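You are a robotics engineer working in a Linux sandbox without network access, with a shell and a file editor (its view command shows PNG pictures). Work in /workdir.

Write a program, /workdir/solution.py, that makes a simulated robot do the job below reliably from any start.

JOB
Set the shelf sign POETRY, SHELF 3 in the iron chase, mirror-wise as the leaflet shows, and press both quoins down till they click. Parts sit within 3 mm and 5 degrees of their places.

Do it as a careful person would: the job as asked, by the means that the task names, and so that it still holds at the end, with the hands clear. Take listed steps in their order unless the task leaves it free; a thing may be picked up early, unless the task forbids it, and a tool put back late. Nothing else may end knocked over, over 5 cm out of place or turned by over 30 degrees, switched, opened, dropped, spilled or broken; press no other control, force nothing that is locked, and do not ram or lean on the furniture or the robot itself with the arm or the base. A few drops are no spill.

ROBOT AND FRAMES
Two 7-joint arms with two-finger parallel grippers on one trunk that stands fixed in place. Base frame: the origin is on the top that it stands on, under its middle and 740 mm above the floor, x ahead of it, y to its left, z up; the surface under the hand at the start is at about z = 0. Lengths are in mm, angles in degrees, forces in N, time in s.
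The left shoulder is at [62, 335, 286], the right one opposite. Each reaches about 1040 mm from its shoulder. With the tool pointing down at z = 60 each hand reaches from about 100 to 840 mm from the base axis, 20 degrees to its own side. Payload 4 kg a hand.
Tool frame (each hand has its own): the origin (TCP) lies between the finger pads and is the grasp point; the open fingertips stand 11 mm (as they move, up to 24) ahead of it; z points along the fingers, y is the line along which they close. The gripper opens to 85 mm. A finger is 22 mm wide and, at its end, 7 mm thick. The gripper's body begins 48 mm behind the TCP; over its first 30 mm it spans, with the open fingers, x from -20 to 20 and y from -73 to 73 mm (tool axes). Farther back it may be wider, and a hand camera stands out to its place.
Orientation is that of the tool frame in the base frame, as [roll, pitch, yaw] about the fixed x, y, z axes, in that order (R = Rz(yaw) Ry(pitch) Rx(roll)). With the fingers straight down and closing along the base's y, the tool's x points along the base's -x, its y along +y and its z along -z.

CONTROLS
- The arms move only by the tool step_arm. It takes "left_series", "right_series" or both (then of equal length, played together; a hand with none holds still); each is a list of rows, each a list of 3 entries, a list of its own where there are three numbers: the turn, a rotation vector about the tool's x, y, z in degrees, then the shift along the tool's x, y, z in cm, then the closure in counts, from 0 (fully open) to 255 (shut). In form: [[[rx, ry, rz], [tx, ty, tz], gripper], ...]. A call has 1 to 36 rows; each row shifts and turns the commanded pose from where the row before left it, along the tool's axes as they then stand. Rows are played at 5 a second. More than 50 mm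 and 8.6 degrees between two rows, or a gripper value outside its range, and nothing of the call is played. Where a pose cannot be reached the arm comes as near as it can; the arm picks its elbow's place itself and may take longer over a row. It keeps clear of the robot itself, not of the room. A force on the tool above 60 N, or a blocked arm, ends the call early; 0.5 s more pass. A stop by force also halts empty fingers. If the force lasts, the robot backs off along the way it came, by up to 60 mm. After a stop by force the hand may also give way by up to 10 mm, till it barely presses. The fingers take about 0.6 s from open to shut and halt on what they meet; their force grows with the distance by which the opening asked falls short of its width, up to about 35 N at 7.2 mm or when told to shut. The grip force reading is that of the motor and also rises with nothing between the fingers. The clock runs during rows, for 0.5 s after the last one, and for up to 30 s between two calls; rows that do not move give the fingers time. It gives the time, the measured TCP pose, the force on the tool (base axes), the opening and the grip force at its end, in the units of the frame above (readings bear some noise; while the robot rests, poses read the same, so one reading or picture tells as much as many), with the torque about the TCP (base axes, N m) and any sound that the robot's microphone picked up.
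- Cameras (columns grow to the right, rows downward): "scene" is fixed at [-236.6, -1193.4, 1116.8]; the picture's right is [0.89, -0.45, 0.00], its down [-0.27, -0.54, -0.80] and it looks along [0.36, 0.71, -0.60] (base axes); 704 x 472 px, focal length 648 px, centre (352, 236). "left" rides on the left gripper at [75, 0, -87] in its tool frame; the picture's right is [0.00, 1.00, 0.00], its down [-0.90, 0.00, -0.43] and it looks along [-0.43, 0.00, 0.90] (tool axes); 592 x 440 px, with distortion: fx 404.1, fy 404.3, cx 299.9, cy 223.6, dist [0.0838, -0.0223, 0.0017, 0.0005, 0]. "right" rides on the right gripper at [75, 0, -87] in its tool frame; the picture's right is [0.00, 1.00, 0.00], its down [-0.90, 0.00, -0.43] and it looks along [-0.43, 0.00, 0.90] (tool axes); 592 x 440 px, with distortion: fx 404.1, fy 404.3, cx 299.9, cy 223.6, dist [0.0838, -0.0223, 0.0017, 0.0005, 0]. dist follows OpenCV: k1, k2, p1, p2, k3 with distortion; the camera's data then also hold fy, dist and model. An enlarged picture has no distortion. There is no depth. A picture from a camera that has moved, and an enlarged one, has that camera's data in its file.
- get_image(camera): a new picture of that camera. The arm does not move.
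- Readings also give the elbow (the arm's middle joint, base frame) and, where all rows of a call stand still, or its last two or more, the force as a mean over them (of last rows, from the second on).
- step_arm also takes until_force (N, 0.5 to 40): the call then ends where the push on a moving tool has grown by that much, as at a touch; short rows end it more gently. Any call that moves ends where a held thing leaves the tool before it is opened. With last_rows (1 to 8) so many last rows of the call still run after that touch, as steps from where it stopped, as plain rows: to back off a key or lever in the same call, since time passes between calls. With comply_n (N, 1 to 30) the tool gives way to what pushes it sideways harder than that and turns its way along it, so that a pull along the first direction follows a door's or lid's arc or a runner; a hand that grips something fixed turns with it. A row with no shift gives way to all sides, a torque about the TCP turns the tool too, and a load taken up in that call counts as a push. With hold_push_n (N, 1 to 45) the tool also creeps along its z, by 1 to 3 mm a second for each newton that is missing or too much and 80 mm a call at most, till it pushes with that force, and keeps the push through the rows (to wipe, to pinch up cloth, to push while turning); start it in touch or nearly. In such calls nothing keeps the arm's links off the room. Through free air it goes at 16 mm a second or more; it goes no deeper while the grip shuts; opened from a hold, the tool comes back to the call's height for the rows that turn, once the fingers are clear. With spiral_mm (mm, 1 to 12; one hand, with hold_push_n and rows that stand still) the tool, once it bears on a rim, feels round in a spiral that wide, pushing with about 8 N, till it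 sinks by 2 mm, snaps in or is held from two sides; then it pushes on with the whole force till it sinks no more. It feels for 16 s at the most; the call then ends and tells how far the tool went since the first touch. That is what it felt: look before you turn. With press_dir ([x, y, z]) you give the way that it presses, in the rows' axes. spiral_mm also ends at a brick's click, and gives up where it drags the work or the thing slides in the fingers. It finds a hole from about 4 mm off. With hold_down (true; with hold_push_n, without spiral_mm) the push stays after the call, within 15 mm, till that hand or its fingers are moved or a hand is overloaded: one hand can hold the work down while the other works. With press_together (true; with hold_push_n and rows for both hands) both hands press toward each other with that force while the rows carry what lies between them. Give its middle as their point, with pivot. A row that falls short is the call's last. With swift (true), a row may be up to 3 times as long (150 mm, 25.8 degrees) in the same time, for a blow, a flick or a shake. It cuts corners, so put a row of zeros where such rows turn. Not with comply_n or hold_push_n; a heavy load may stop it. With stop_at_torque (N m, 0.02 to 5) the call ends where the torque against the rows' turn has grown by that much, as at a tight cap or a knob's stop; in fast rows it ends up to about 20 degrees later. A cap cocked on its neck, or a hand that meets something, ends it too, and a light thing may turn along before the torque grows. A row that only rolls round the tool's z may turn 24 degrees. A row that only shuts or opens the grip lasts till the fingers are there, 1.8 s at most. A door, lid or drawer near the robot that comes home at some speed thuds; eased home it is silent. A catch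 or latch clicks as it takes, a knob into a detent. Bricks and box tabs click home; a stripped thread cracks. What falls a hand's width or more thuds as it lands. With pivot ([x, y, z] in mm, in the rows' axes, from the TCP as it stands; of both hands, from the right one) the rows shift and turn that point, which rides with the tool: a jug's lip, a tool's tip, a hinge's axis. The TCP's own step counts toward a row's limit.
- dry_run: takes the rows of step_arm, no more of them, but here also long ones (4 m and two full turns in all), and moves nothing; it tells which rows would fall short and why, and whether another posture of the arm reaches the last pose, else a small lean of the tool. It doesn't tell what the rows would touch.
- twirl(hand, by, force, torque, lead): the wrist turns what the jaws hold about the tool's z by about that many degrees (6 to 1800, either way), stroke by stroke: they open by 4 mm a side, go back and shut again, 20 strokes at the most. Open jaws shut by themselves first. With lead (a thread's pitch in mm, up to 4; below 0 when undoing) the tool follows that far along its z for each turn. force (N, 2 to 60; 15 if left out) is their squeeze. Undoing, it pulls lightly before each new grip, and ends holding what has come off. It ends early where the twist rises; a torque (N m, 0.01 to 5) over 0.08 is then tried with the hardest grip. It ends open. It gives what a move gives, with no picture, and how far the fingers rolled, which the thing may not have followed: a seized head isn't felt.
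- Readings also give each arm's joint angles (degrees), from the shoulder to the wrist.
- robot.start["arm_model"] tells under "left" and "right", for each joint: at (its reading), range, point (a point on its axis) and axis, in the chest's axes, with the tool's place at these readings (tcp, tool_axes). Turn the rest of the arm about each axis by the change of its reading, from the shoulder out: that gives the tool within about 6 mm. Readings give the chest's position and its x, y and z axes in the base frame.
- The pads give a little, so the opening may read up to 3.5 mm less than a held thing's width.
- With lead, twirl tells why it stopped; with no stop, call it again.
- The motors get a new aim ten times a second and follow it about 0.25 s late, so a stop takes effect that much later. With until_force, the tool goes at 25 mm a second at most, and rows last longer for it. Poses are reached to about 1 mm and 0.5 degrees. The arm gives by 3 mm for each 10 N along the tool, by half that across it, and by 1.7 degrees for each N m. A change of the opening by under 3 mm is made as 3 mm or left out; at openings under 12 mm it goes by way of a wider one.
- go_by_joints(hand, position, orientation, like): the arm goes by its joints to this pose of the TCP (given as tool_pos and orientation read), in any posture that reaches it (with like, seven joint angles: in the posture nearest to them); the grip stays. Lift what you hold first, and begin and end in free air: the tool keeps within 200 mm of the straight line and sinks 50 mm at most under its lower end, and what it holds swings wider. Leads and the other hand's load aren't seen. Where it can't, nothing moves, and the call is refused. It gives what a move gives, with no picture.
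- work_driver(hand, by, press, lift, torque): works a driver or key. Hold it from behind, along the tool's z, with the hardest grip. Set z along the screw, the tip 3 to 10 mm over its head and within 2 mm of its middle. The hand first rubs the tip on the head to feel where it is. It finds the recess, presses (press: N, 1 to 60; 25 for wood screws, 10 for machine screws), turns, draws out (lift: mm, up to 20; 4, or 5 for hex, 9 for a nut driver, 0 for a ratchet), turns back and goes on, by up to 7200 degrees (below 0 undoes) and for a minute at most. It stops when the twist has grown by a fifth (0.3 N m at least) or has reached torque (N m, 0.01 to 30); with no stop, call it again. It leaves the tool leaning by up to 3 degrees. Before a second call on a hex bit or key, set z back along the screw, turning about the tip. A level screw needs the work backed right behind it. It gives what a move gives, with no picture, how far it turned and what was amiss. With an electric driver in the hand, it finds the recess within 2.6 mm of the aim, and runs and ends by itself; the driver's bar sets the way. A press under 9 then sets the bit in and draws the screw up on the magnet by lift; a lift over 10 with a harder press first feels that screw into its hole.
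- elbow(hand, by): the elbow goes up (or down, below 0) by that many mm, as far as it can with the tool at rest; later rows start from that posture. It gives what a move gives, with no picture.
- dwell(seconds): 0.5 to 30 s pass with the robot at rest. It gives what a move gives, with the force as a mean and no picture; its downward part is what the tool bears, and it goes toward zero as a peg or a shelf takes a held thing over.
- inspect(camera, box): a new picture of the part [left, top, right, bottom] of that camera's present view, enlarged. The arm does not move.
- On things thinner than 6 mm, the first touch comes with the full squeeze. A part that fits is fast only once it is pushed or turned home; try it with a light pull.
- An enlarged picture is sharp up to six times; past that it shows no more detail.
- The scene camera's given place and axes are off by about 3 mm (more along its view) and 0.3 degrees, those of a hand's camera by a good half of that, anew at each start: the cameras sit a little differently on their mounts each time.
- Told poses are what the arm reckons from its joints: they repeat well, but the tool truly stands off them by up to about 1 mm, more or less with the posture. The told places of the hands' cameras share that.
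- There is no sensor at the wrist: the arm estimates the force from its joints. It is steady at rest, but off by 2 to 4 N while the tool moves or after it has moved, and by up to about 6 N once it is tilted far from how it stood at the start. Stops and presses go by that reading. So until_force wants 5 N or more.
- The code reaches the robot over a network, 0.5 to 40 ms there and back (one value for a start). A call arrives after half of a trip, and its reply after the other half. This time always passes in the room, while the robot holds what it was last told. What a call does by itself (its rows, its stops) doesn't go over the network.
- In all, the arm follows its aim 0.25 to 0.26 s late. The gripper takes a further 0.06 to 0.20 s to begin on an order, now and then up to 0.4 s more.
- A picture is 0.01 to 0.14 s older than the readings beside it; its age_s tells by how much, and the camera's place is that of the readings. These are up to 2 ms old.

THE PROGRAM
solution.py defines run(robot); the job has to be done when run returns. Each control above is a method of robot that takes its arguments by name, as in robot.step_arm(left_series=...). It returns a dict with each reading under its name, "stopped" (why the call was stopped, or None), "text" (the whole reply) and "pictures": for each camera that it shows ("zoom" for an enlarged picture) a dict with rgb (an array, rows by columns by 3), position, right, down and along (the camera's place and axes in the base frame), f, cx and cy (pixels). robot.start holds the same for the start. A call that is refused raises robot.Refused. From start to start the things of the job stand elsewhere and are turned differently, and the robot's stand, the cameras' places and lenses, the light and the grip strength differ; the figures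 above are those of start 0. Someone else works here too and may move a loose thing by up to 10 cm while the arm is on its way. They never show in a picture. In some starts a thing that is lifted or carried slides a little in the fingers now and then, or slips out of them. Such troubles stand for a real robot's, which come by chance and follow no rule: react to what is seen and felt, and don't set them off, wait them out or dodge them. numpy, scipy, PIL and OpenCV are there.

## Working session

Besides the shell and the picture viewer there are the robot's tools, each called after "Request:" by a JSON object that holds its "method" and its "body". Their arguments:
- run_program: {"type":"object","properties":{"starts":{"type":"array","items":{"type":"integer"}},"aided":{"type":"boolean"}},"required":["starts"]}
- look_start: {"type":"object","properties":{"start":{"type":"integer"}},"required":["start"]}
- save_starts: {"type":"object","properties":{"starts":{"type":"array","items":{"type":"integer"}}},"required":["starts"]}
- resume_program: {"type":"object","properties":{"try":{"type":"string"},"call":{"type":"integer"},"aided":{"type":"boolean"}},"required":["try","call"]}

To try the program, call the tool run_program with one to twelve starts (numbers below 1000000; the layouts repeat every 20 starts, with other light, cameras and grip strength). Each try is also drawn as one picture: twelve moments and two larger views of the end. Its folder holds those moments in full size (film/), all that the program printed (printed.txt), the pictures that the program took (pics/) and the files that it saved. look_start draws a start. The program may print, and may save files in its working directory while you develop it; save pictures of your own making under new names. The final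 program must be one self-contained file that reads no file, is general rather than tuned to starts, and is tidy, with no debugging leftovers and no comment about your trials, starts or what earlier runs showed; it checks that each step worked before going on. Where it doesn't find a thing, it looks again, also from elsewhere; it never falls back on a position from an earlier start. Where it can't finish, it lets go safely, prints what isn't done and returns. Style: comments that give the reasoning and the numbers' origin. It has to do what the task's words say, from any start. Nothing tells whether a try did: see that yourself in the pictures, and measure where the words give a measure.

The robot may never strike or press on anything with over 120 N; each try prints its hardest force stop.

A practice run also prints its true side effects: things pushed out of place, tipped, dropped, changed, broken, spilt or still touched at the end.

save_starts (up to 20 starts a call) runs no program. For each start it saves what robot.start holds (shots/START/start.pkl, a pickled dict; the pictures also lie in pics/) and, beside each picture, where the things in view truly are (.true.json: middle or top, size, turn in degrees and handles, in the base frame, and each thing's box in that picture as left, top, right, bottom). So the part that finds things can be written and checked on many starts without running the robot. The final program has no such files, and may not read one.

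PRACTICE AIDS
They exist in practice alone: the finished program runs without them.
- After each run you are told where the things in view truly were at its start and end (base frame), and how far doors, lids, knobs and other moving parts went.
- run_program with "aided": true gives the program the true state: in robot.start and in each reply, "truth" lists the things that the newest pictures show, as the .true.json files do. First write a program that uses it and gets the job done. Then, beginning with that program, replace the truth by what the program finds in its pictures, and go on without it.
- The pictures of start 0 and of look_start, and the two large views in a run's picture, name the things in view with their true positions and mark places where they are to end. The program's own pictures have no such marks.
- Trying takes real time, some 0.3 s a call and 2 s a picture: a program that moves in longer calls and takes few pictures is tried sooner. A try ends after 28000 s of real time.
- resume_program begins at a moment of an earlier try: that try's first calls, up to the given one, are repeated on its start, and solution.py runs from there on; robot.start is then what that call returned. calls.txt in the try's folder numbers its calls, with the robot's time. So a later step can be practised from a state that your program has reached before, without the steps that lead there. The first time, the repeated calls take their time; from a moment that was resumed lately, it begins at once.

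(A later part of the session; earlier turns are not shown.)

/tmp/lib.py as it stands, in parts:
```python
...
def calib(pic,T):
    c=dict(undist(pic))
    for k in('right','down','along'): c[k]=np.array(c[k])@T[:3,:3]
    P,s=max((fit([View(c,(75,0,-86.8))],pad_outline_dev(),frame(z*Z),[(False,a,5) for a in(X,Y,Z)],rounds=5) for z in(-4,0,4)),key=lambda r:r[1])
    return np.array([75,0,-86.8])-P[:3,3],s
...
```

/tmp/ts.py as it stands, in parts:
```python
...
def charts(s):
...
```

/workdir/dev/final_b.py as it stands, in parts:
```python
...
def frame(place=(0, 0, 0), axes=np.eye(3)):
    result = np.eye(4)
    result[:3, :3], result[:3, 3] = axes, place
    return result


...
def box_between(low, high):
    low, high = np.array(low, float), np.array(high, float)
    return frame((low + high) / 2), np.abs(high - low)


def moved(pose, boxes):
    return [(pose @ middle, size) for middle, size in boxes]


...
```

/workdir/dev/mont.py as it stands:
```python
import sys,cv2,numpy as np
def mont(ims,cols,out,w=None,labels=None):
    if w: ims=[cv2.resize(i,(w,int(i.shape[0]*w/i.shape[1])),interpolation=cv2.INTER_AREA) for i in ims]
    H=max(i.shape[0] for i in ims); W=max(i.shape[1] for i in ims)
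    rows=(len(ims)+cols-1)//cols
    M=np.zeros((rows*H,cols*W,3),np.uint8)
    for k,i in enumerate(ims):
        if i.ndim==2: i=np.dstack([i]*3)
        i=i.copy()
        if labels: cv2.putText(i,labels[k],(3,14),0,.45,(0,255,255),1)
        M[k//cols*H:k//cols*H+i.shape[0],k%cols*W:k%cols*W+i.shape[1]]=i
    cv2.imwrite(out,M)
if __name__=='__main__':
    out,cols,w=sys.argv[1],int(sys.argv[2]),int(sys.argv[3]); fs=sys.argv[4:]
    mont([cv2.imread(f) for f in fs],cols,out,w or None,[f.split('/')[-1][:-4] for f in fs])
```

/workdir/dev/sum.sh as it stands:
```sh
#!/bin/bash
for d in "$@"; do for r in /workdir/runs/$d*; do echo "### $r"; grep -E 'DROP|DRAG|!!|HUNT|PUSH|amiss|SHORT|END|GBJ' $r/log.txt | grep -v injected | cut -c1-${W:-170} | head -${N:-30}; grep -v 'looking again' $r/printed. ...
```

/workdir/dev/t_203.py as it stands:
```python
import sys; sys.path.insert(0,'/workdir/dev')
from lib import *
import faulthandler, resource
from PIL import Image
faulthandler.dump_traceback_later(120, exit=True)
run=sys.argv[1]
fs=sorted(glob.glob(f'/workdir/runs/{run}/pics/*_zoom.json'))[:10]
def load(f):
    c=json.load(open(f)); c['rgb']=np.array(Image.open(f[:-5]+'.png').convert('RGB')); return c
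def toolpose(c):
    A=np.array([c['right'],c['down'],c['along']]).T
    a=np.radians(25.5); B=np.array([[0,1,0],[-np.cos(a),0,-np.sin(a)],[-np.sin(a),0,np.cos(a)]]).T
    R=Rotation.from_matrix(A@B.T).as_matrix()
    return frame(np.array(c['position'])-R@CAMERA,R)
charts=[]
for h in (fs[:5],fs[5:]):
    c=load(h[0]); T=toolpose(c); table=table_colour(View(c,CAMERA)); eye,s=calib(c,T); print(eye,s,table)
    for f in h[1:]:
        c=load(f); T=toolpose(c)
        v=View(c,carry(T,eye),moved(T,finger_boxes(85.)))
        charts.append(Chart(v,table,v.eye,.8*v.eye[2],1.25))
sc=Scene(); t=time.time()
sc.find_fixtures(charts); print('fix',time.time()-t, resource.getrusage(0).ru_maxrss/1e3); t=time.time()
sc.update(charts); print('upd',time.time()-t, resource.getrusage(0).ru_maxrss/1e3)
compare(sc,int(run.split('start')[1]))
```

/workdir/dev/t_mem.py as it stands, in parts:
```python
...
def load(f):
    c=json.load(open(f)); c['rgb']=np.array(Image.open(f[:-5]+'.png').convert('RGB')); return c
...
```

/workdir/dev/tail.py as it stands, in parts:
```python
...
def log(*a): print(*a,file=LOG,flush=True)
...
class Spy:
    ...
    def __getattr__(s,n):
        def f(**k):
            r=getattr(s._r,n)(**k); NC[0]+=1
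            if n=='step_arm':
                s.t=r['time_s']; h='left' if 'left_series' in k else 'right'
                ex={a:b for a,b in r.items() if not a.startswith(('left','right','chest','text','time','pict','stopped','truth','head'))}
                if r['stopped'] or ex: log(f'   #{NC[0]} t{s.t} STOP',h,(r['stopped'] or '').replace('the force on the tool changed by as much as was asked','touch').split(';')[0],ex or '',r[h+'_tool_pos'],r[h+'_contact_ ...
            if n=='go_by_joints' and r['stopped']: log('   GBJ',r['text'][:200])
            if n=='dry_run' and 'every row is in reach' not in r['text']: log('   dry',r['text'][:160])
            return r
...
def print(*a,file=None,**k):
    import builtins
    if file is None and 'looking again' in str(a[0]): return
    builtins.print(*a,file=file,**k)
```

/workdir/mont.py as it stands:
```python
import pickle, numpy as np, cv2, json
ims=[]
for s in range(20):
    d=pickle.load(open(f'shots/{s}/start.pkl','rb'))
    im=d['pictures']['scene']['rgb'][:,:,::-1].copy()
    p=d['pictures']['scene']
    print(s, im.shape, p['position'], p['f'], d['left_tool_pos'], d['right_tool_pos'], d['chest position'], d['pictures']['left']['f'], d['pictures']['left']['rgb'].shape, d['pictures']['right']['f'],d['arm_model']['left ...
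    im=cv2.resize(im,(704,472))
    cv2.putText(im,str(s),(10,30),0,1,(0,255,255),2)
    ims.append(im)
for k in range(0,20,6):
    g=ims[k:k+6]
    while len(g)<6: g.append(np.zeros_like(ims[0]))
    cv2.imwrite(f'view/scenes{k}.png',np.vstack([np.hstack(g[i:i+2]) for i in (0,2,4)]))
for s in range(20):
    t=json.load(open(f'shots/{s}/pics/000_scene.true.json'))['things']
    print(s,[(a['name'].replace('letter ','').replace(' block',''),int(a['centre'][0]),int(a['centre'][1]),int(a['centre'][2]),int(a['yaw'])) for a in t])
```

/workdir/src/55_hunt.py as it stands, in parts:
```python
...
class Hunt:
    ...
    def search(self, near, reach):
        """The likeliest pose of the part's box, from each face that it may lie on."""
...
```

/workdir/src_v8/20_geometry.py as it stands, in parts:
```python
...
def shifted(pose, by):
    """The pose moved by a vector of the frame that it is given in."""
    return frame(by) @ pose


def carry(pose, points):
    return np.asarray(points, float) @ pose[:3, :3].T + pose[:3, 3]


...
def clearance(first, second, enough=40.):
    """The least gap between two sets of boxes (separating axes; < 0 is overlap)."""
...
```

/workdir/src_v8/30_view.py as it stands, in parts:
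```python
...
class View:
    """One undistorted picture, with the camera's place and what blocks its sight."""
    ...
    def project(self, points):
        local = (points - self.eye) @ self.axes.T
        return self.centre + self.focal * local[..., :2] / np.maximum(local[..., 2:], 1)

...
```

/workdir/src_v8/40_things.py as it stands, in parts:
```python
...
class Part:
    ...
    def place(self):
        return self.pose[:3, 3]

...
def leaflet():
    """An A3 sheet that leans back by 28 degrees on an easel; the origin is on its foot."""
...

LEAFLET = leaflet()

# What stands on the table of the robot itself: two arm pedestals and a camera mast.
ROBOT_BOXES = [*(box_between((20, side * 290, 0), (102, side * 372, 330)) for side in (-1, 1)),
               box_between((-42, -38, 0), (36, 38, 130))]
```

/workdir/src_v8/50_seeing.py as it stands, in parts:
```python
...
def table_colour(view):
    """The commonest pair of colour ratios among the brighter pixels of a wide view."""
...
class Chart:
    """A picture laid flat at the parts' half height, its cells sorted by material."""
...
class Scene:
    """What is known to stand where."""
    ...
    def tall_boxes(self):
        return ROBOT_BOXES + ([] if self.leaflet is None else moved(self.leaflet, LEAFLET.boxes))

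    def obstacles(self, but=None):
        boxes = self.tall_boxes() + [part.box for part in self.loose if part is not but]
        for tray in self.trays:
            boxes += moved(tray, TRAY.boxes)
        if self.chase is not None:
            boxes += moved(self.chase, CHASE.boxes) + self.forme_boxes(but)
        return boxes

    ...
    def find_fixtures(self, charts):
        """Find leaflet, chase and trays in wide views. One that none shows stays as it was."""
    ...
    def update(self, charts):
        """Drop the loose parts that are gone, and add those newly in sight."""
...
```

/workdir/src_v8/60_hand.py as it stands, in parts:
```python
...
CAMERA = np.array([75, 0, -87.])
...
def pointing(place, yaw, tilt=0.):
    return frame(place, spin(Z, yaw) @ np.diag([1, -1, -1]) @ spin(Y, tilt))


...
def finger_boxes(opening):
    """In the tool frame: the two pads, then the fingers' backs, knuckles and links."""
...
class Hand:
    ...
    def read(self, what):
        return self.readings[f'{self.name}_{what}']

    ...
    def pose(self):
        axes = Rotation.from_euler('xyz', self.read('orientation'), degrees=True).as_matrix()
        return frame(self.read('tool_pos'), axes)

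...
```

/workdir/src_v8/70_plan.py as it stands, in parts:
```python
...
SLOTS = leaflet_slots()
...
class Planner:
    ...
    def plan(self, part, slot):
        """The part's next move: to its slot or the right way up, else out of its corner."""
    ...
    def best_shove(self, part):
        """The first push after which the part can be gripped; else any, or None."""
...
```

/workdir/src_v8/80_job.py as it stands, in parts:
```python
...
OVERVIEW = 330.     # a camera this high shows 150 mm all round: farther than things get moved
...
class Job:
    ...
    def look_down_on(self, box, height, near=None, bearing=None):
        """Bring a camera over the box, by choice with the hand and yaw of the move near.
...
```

View /workdir/view/a.png

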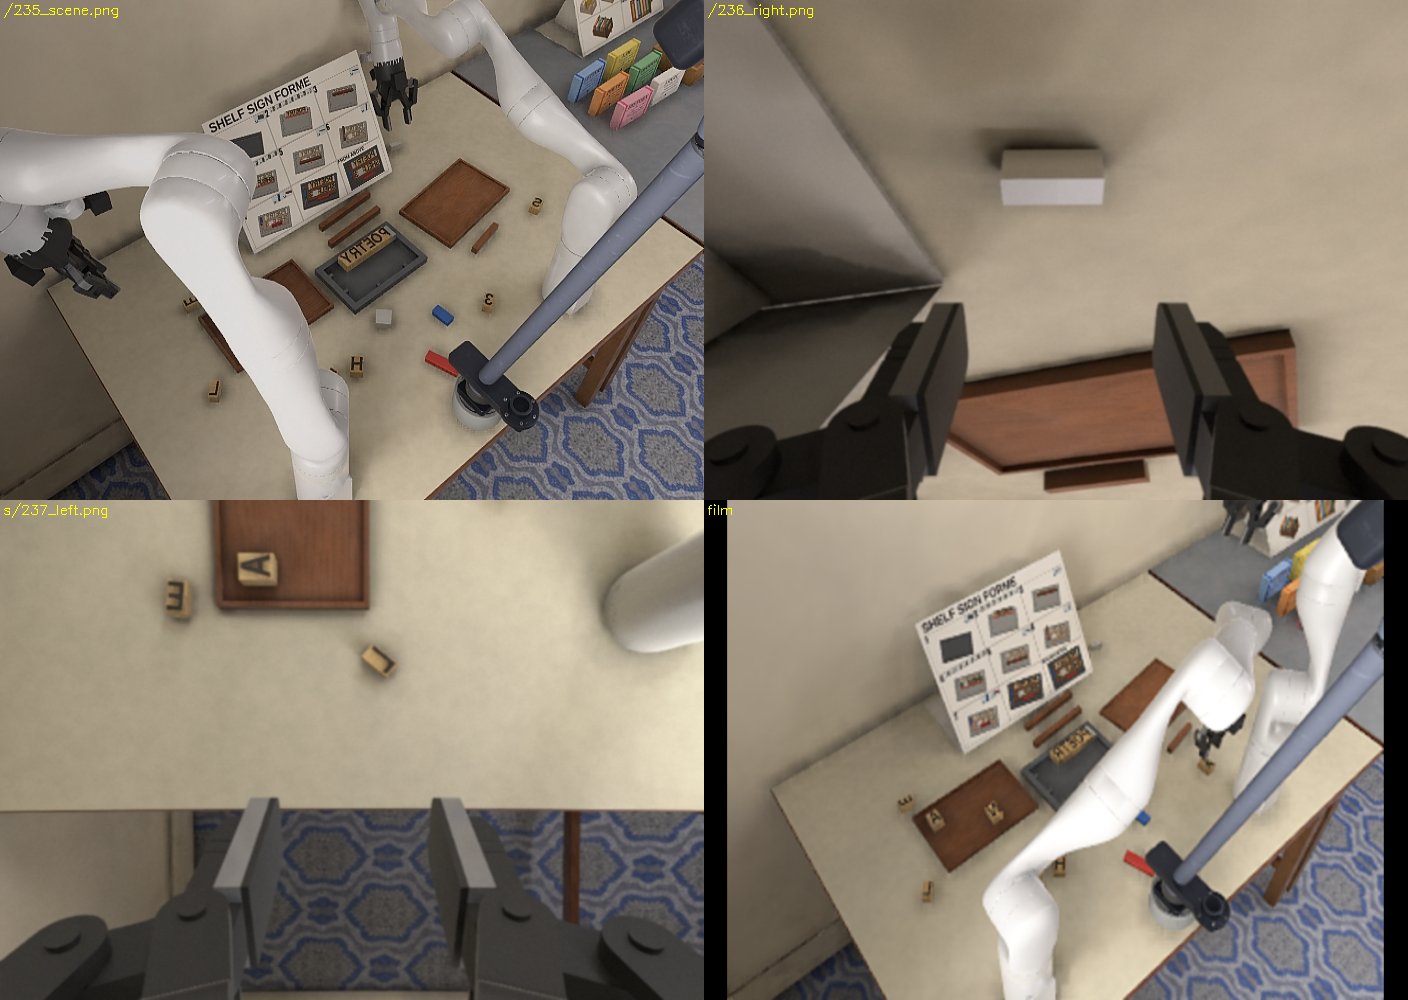

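```bash
cd /workdir; cat > dev/t_wall.py <<'EOF'
import sys; sys.path.insert(0,'/workdir/dev')
from lib import *
ims=[];labs=[]
for s in range(20):
    f=glob.glob(f'/workdir/runs/04[12]_start{220+s if s<10 else 200+s}/pics/000_scene.png')[0]
    c=json.load(open(f[:-3]+'json')); c['rgb']=cv2.imread(f)[:,:,::-1].copy()
    v=View(c,c['position'])
    y,x=np.meshgrid(np.arange(900,-900,-4.6),np.arange(1000,-150,-4.6)); g=np.dstack([x,y,0*x])
    im=cv2.remap(np.ascontiguousarray(c['rgb'][:,:,::-1]),v.project(g).astype(np.float32),None,cv2.INTER_CUBIC)
    for xx in (700,750,800,850,900):
        r=int((1000-xx)/4.6)
        for k in range(0,im.shape[1],24): im[r,k:k+5]=(0,0,255) if xx==800 else (0,255,0)
    ims.append(im); labs.append(str(s))
mont(ims,4,'/workdir/view/a.png',labels=labs)
EOF
python3 dev/t_wall.py
```

```text
(no output)
```

View /workdir/view/a.png

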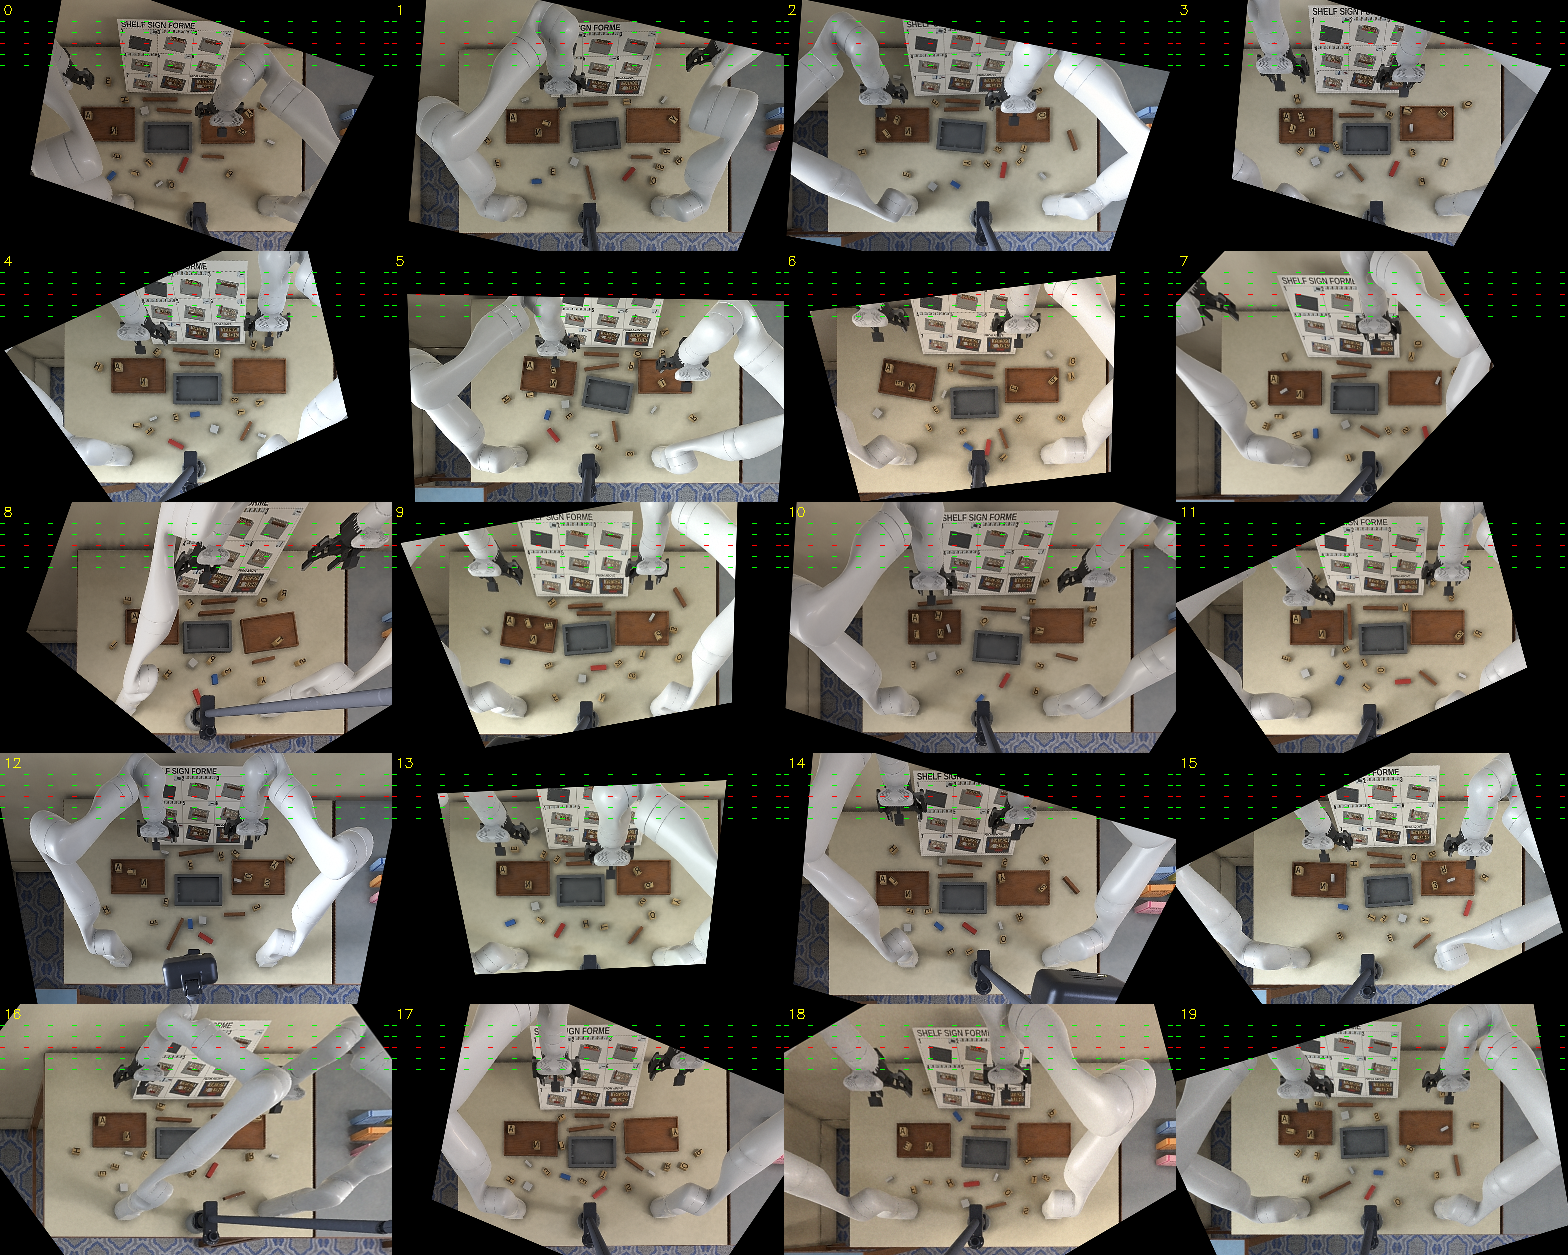

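```bash
cd /workdir; (for s in 210 211 212 213 214 215 216 217 218 219; do python3 dev/t_203.py 041_start$s | tail -1 | cut -c1-90; done > /tmp/l1.txt) & for s in 220 221 222 223 224 225 226 227 228 229; do python3 dev/t_203.py 042_start$s | tail -1 | cut -c1-90; done > /tmp/l2.txt; wait; cat /tmp/l2.txt /tmp/l1.txt
cat > dev/t_wall2.py <<'EOF'
import sys,re; sys.path.insert(0,'/workdir/dev')
from lib import *
ims=[];labs=[]
for l in open('/tmp/l2.txt').read().splitlines()+open('/tmp/l1.txt').read().splitlines():
    s=int(l.split()[0]); fx,fy=map(float,re.search(r'leaf \(\[(.*?)\]',l).group(1).split(','))
    f=glob.glob(f'/workdir/runs/04[12]_start{s}/pics/000_scene.png')[0]
    c=json.load(open(f[:-3]+'json')); c['rgb']=cv2.imread(f)[:,:,::-1].copy()
    v=View(c,c['position'])
    y,x=np.meshgrid(np.arange(900,-1000,-2.5),np.arange(300,0,-2.5)); g=np.dstack([x+fx,y+fy,0*x])
    im=cv2.remap(np.ascontiguousarray(c['rgb'][:,:,::-1]),v.project(g).astype(np.float32),None,cv2.INTER_CUBIC)
    for k in range(0,im.shape[1],30): im[40,k:k+5]=(0,0,255)
    for yy in (615,-615,-740): im[::4,int((900-yy)/2.5)]=(0,255,0)
    ims.append(im); labs.append(str(s))
mont(ims,2,'/workdir/view/a.png',labels=labs)
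EOF
python3 dev/t_wall2.py
cat > solution.py <<'EOF'
def run(robot):
    print({k: v for k, v in robot.start.items() if k not in ('text', 'pictures', 'arm_model') and not k.startswith('left')})
    print(robot.start['text'][-420:])
    print(robot.dwell(seconds=.5)['text'][-300:])
EOF
```

```text
220 missing {} extra [] trays 2 leaf ([569.0, 112.0], -1.1) err [1.08 0.75] [2.34 2.39] ['
221 missing {} extra [] trays 2 leaf ([562.0, -39.0], 0.6) err [1.93 0.63] [2.96 1.06] ['c
222 missing {} extra [] trays 2 leaf ([564.0, 88.0], 1.9) err [2.01 0.72] [3.78 1.69] ['ch
223 missing {} extra [] trays 2 leaf ([579.0, 50.0], 0.1) err [0.92 0.7 ] [1.61 1.47] ['ch
224 missing {} extra [] trays 2 leaf ([573.0, -20.0], -0.2) err [1.26 1.05] [2.61 7.77] ['
225 missing {} extra [] trays 2 leaf ([558.0, -77.0], -1.2) err [2.94 1.38] [11.82  9.97] 
226 missing {} extra [] trays 2 leaf ([519.0, 41.0], -0.2) err [1.41 1.2 ] [2.76 3.08] ['c
227 missing {} extra [] trays 2 leaf ([517.0, 85.0], -0.5) err [1.37 0.92] [2.72 2.24] ['c
228 missing {} extra [] trays 2 leaf ([574.0, -70.0], 0.4) err [2.02 1.3 ] [3.04 3.56] ['c
229 missing {} extra [] trays 2 leaf ([573.0, 29.0], -0.2) err [1.79 1.15] [2.53 2.94] ['c
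210 missing {} extra [] trays 2 leaf ([570.0, -40.0], 0.6) err [1.72 0.96] [3.52 2.  ] ['c
211 missing {} extra [('something', [375.0, -166.0])] trays 2 leaf ([573.0, -21.0], -0.1) 
212 missing {} extra [] trays 2 leaf ([575.0, -20.0], 0.1) err [1.93 1.19] [2.62 6.3 ] ['c
213 missing {} extra [] trays 2 leaf ([570.0, -22.0], 1.6) err [3.47 1.26] [4.96 4.8 ] ['c
214 missing {} extra [] trays 2 leaf ([526.0, 59.0], 0.4) err [1.67 0.94] [4.34 5.67] ['ch
215 missing {} extra [] trays 2 leaf ([571.0, -80.0], 1.5) err [1.49 0.84] [3.44 2.86] ['c
216 missing {} extra [] trays 2 leaf ([569.0, 84.0], 0.4) err [2.43 0.78] [3.61 2.11] ['ch
217 missing {} extra [] trays 2 leaf ([514.0, 4.0], 0.7) err [2.54 1.04] [9.64 4.5 ] ['cha
218 missing {} extra [] trays 2 leaf ([523.0, -21.0], -0.0) err [2.15 2.85] [ 4.3  28.53] 
219 missing {} extra [] trays 2 leaf ([565.0, 94.0], -1.0) err [2.53 0.97] [5.01 1.97] ['c
```

View /workdir/view/a.png

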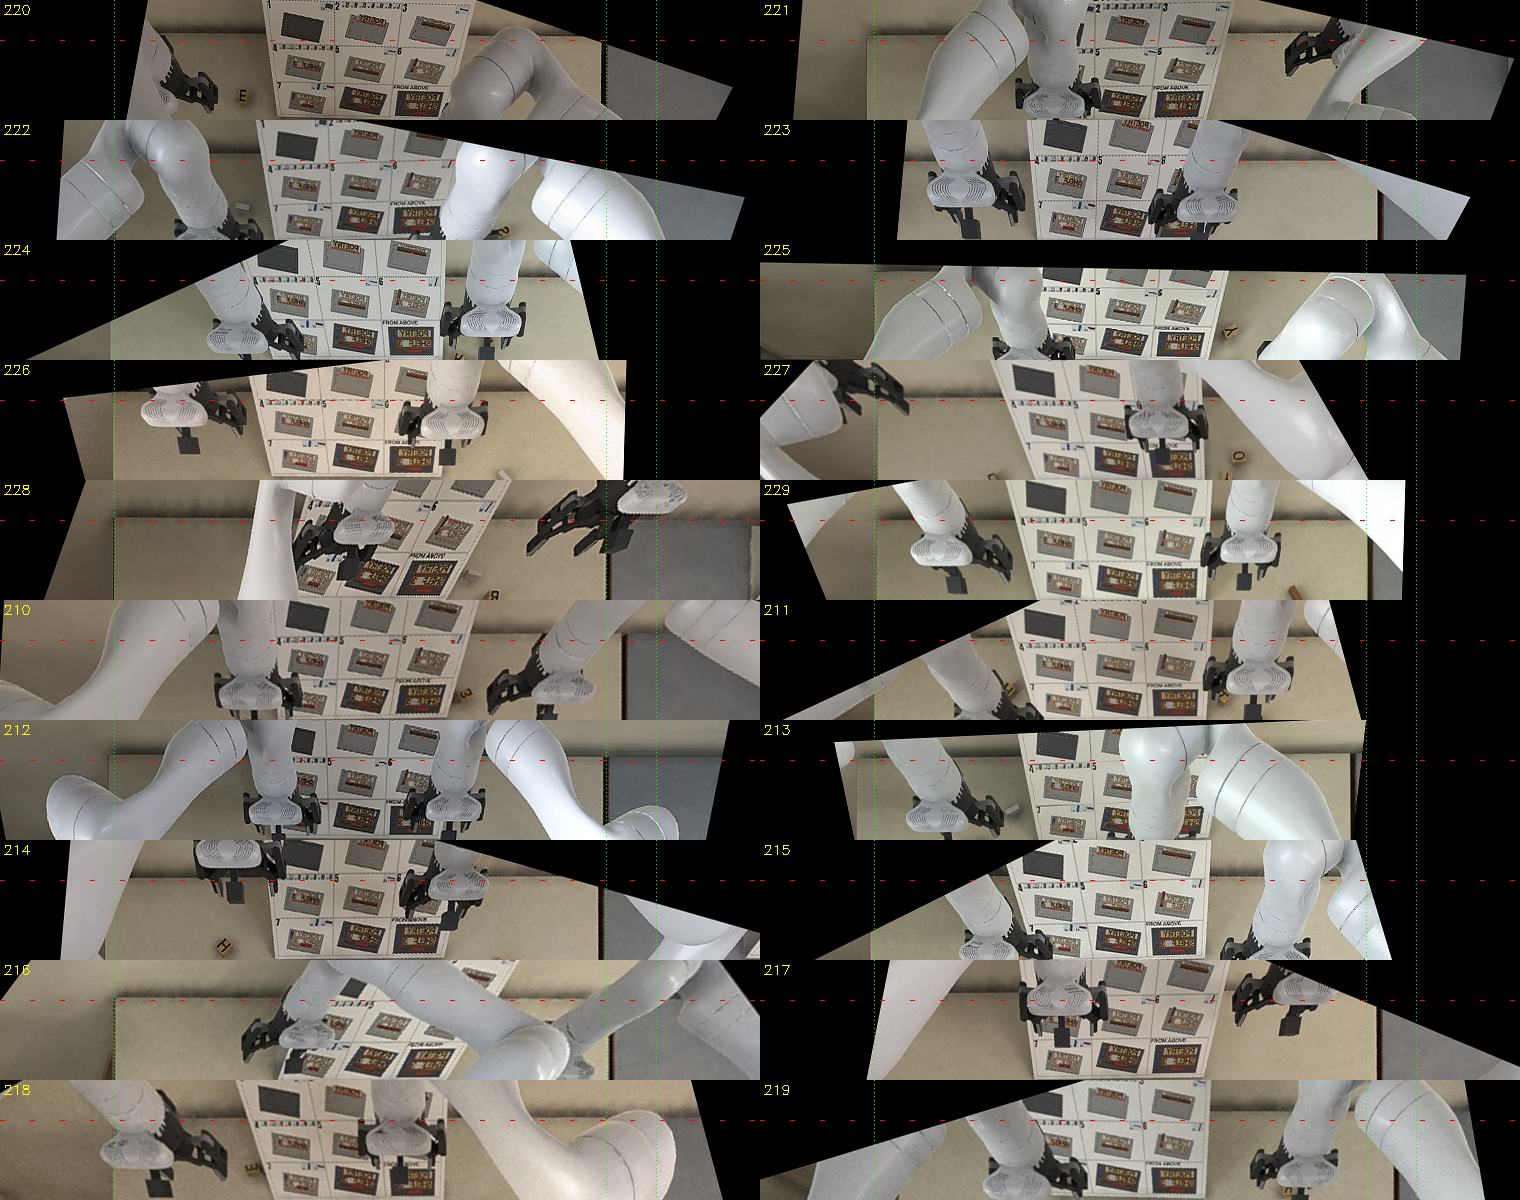

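Request:
{"method": "resume_program", "body": {"try": "042_start228", "call": 209}}

```text
start 228: the program ran to its end; ended at 271 s after 1 calls; force stops 0; side effects: none; picture: runs/044_start228/film.png
truly, at the start (base frame, mm): iron chase middle [379.0, -48.0, 8.0], turned -88.0 degrees; narrow quad middle [406.0, 256.0, 15.0], turned -28.0 degrees; letter p block middle [271.0, -62.0, 12.0], turned -129.0 degrees; letter o block middle [537.0, -297.0, 12.0], turned -4.0 degrees; letter e block middle [527.0, 37.0, 12.0], turned -54.0 degrees; letter t block middle [355.0, -363.0, 18.0], turned -137.0 degrees; letter r block middle [569.0, -387.0, 12.0], turned -101.0 degrees; letter y block middle [175.0, -295.0, 12.0], turned 92.0 degrees; narrow quad middle [634.0, -345.0, 9.0], turned 169.0 degrees; long reglet middle [489.0, -88.0, 9.0], turned -86.0 degrees; letter s block middle [262.0, -471.0, 12.0], turned -161.0 degrees; letter h block middle [204.0, 136.0, 12.0], turned -132.0 degrees; letter e block middle [540.0, 320.0, 12.0], turned 174.0 degrees; letter l block middle [336.0, 384.0, 12.0], turned -130.0 degrees; letter f block middle [218.0, 193.0, 12.0], turned -163.0 degrees; word space block middle [256.0, 22.0, 9.0], turned -133.0 degrees
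truly, at the end (base frame, mm): iron chase middle [379.0, -48.0, 8.0], turned -88.0 degrees; narrow quad middle [420.0, -136.0, 13.0], turned -88.0 degrees; letter p block middle [419.0, -119.0, 16.0], turned -88.0 degrees; letter o block middle [419.0, -96.0, 16.0], turned 92.0 degrees; letter e block middle [418.0, -74.0, 16.0], turned -88.0 degrees; letter t block middle [418.0, -53.0, 16.0], turned -88.0 degrees; letter r block middle [417.0, -30.0, 16.0], turned -88.0 degrees; letter y block middle [416.0, -7.0, 16.0], turned -89.0 degrees; narrow quad middle [634.0, -345.0, 9.0], turned 169.0 degrees; long reglet middle [489.0, -88.0, 9.0], turned -86.0 degrees; letter s block middle [262.0, -471.0, 12.0], turned -161.0 degrees; letter h block middle [204.0, 136.0, 12.0], turned -132.0 degrees; letter e block middle [540.0, 320.0, 12.0], turned 174.0 degrees; letter l block middle [336.0, 384.0, 12.0], turned -130.0 degrees; word space block middle [256.0, 22.0, 9.0], turned -133.0 degrees; figure three block middle [144.0, -179.0, 12.0], turned -145.0 degrees
{'stopped': 'stopped in row 26 (right hand): the arm was blocked (hand on something outside); the commanded pose is now the measured one', 'time_s': 269.5, 'right_tool_pos': [640.0, -347.4, 87.4], 'right_orientation': [179.8, 23.3, -11.6], 'right_contact_force': [1.3, -0.8, -0.6], 'right_torque': [0.27, 0.05, 0.02], 'right_opening': 50.0, 'right_grasp_force': 0.0, 'right_joint angles': [4.4, 70.3, 32.7, 33.4, -30.1, 104.3, 1.6], 'right_elbow': [457.2, -306.0, 424.0], "right joints allow a turn about the tool's z of": [180.0, -180.0], 'the right wrist leant on something, up to 105 N': '', 'chest position': [0.0, 0.0, 285.8], 'chest axes': [[1.0, 0.0001, 0.0], [-0.0001, 1.0, 0.0], [0.0, 0.0, 1.0]], 'hardest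 press of base, trunk or arm so far': '117 N', 'stops so far': 2, 'stopped in row 26 (right hand)': 'the arm was blocked (hand on something outside); the commanded pose is now the measured one'}
06.0, 424.0]
right joints allow a turn about the tool's z of: [180.0, -180.0]
the right wrist leant on something, up to 105 N
chest position: [0.0, 0.0, 285.8]
chest axes: [[1.0, 0.0001, 0.0], [-0.0001, 1.0, 0.0], [0.0, 0.0, 1.0]]
hardest press of base, trunk or arm so far: 117 N
stops so far: 2
stopped in row 26 (right hand): the arm was blocked (hand on something outside); the commanded pose is now the measured one
t angles: [4.4, 70.3, 32.7, 33.6, -30.1, 104.2, 1.7]
right_elbow: [457.0, -306.0, 425.1]
the right wrist leant on something, up to 13 N
chest position: [-0.1, 0.0, 285.8]
chest axes: [[1.0, 0.0, 0.0], [0.0, 1.0, 0.0], [0.0, 0.0, 1.0]]
hardest press of base, trunk or arm so far: 117 N
stops so far: 2
```

```bash
cd /workdir; cp dev/final_b.py solution.py; diff -r src src_v8 && echo "src unchanged since final_b"; python3 - <<'EOF'
p='src/40_things.py'; s=open(p).read()
old="""LEAFLET = leaflet()
"""
new="""LEAFLET = leaflet()

# The room, from the leaflet's foot but square to the base, as the table is. The table ends
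# 200 mm behind the foot, at a wall that a wrist leaning outward could reach. To the sides it
# ends at about 615, and from 730 on another desk's things may stand, as high as the leaflet.
ROOM_BOXES = [box_between((200, -1000, 0), (300, 1000, 1000)),
              *(box_between((-650, side * 700, 0), (200, side * 1000, 270)) for side in (-1, 1))]
"""
assert old in s
open(p,'w').write(s.replace(old,new))
p='src/50_seeing.py'; s=open(p).read()
old="""        return ROBOT_BOXES + ([] if self.leaflet is None else moved(self.leaflet, LEAFLET.boxes))
"""
new="""        if self.leaflet is None:
            return ROBOT_BOXES
        return (ROBOT_BOXES + moved(self.leaflet, LEAFLET.boxes)
                + moved(frame(self.leaflet[:3, 3]), ROOM_BOXES))
"""
assert old in s
open(p,'w').write(s.replace(old,new))
p='dev/tail.py'; s=open(p).read()
old="""            if n=='go_by_joints' and r['stopped']"""
new="""            if 'leant' in r['text']: log('   LEAN',n,f'#{NC[0]}',[l for l in r['text'].splitlines() if 'leant' in l])
            if n=='go_by_joints' and r['stopped']"""
assert old in s
open(p,'w').write(s.replace(old,new))
EOF
sed -i 's/DROP|DRAG/LEAN|DROP|DRAG/' dev/sum.sh; grep -n "tall_boxes" src/*.py
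```

```text
src unchanged since final_b
src/50_seeing.py:257:    def tall_boxes(self):
src/50_seeing.py:264:        boxes = self.tall_boxes() + [part.box for part in self.loose if part is not but]
src/50_seeing.py:283:            chart.set_aside(self.tall_boxes(), 4)
src/50_seeing.py:322:        chart.set_aside(self.tall_boxes(), 4)
src/55_hunt.py:56:        alike += scene.tall_boxes()
src/70_plan.py:200:        obstacles = moved(self.scene.chase, CHASE.boxes + forme) + self.scene.tall_boxes()
src/80_job.py:105:            if behind(self.scene.tall_boxes(), eye, middle[None], 20).any():
```

```bash
cd /workdir; cat > dev/t_room.py <<'EOF'
import sys,os; sys.path.insert(0,'/workdir/dev')
import lib
from lib import *
from PIL import Image
def load(f):
    c=json.load(open(f)); c['rgb']=np.array(Image.open(f[:-5]+'.png').convert('RGB')); return c
def toolpose(c):
    A=np.array([c['right'],c['down'],c['along']]).T
    a=np.radians(25.5); B=np.array([[0,1,0],[-np.cos(a),0,-np.sin(a)],[-np.sin(a),0,np.cos(a)]]).T
    R=Rotation.from_matrix(A@B.T).as_matrix()
    return frame(np.array(c['position'])-R@CAMERA,R)
def surveyed(s):
    fs=sorted(glob.glob(f'/workdir/runs/04[12]_start{s}/pics/*_zoom.json'))[:10]; charts=[]
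    for h in (fs[:5],fs[5:]):
        c=load(h[0]); T=toolpose(c); table=table_colour(View(c,CAMERA)); eye,_=calib(c,T)
        for f in h[1:]:
            c=load(f); T=toolpose(c); v=View(c,carry(T,eye),moved(T,finger_boxes(85.)))
            charts.append(Chart(v,table,v.eye,.8*v.eye[2],1.25))
    sc=Scene(); sc.find_fixtures(charts); sc.update(charts); return sc
class R:
    start={f'{h}_{k}':v for h in('left','right') for k,v in (('tool_pos',[0,0,0]),('orientation',[0,0,0]),('joint angles',[0]*7))}
    class Refused(Exception): pass
    @staticmethod
    def dry_run(**k): return {'text':'every row is in reach'}
Hand.go=lambda *a,**k:0
ROOM=list(ROOM_BOXES)
def attempt(job,p):
    slot=next(s for s in SLOTS if s.kind is p.kind)
    look=job.look_down_on(p.box,max(175,1.7*p.kind.size.max())) or job.look_down_on(p.box,OVERVIEW)
    m=job.planner.plan(p,slot)
    return ('L' if look else '-')+('slot' if m and m.slot else 'spot' if m else 'shove' if job.planner.best_shove(p) else 'NONE')
for s in map(int,sys.argv[1:]):
    sc=surveyed(s); job=Job(R); job.scene=job.planner.scene=sc; job.planner.make_way=lambda h:0
    for h in job.hands: h.aim=pointing((360,h.side*90,200),-90*h.side)
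    fx,fy=sc.leaflet[:2,3]; out=[]; names={x.kind for x in SLOTS}
    for p in [p for p in sc.loose if p.kind in names]:
        P0=p.pose.copy()
        far=p.place[0]>fx-10; side=abs(p.place[1]-fy)>430
        for by in ([0*X] if far or side else [])+([100*X] if far else [])+([100*Y*np.sign(p.place[1]-fy)] if side else []):
            p.pose=shifted(P0,by)
            if by.any() and clearance([p.box],sc.obstacles(but=p))<3: continue
            a=attempt(job,p); b=a
            if a!='Lslot': lib.ROOM_BOXES[:]=[]; b=attempt(job,p); lib.ROOM_BOXES[:]=ROOM
            out.append('.' if a=='Lslot' else f' [{p.kind.name} {p.place[0]-fx:.0f},{p.place[1]-fy:.0f}{"*"*bool(by.any())} {b}->{a}] ')
        p.pose=P0
    print(s,len(sc.loose),''.join(out),flush=True)
EOF
(timeout 560 python3 dev/t_room.py 210 211 212 213 214 215 216 217 218 219 > /tmp/r1.txt 2>&1 &) ; timeout 560 python3 dev/t_room.py 228 220 221 222 223 224 225 226 227 229 > /tmp/r2.txt 2>&1; sleep 10; cat /tmp/r1.txt /tmp/r2.txt
```

```text
210 22 .... [3 49,-252 Lspot->Lspot]  [3 149,-252* Lspot->Lspot] 
211 23 .. [P 54,-247 Lspot->Lspot]  [P 154,-247* Lspot->Lspot] . [H 168,277* Lslot->Lspot] 
212 22 
213 22 ... [quad 174,276* Lslot->Lspot] 
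214 22 ....
215 22 .. [L 1,256 Lspot->Lspot]  [L 101,256* Lslot->Lspot] 
216 22 ......
217 22 ....
218 22 .. [E 74,260 Lspot->Lspot]  [E 174,260* Lspot->LNONE] 
219 26 .....
228 22 .... [quad 63,-274 Lspot->Lspot]  [quad 163,-274* Lspot->LNONE] 
220 22 ..... [S 123,-249* Lslot->LNONE] . [E 147,291* Lslot->Lspot] 
221 22 ......
222 22 ....... [quad 175,289* Lslot->Lspot] 
223 22 ..
224 22 ... [S 143,-324* Lslot->Lspot] 
225 22 .. [Y 63,-263 Lspot->Lspot]  [Y 163,-263* Lspot->Lspot] 
226 22 ......
227 22 ....... [Y 99,-263* Lspot->Lspot] ... [O 155,-293* Lslot->Lspot] 
229 22 .......
```

```bash
cd /workdir; python3 dev/t_203.py 041_start219 | tail -1; python3 dev/t_203.py 041_start211 | tail -1 | cut -c1-200;  python3 - <<'EOF'
import sys,glob; sys.path.insert(0,'dev')
import cv2
from mont import mont
fs=sorted(glob.glob('runs/041_start219/pics/*_zoom.png'))[:10]
mont([cv2.imread(fs[k]) for k in (4,8,9)],3,'view/a.png',labels=['4','8','9'])
EOF
```

```text
219 missing {} extra [('something', [346.0, -591.0]), ('something', [422.0, -591.0]), ('something', [462.0, -591.0]), ('something', [693.0, -591.0])] trays 2 leaf ([565.0, 94.0], -1.0) err [2.53 0.97] [5.01 1.97] ['chase [-3.2  2.5] -0.6', 'quad [-3.4  3.7 -0.5] 2', 'long reglet [-3.5  3.5 -0.5] 0', 'H [-2.8  2.  -0.5] 0', 'L [-3.   1.8 -0.5] 1', 'F [-2.2  2.7 -0.5] 1', 'word space [-2.6  2.5 -0.5] 2']
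211 missing {} extra [('something', [375.0, -166.0])] trays 2 leaf ([573.0, -21.0], -0.1) err [1.19 1.49] [2.01 7.23] ['chase [ 0.3 -1.3] -0.4', 'quad [-0.7  0.8 -0.5] 7', 'H [ 0.9 -1.8 -0.5] 178', 'w
```

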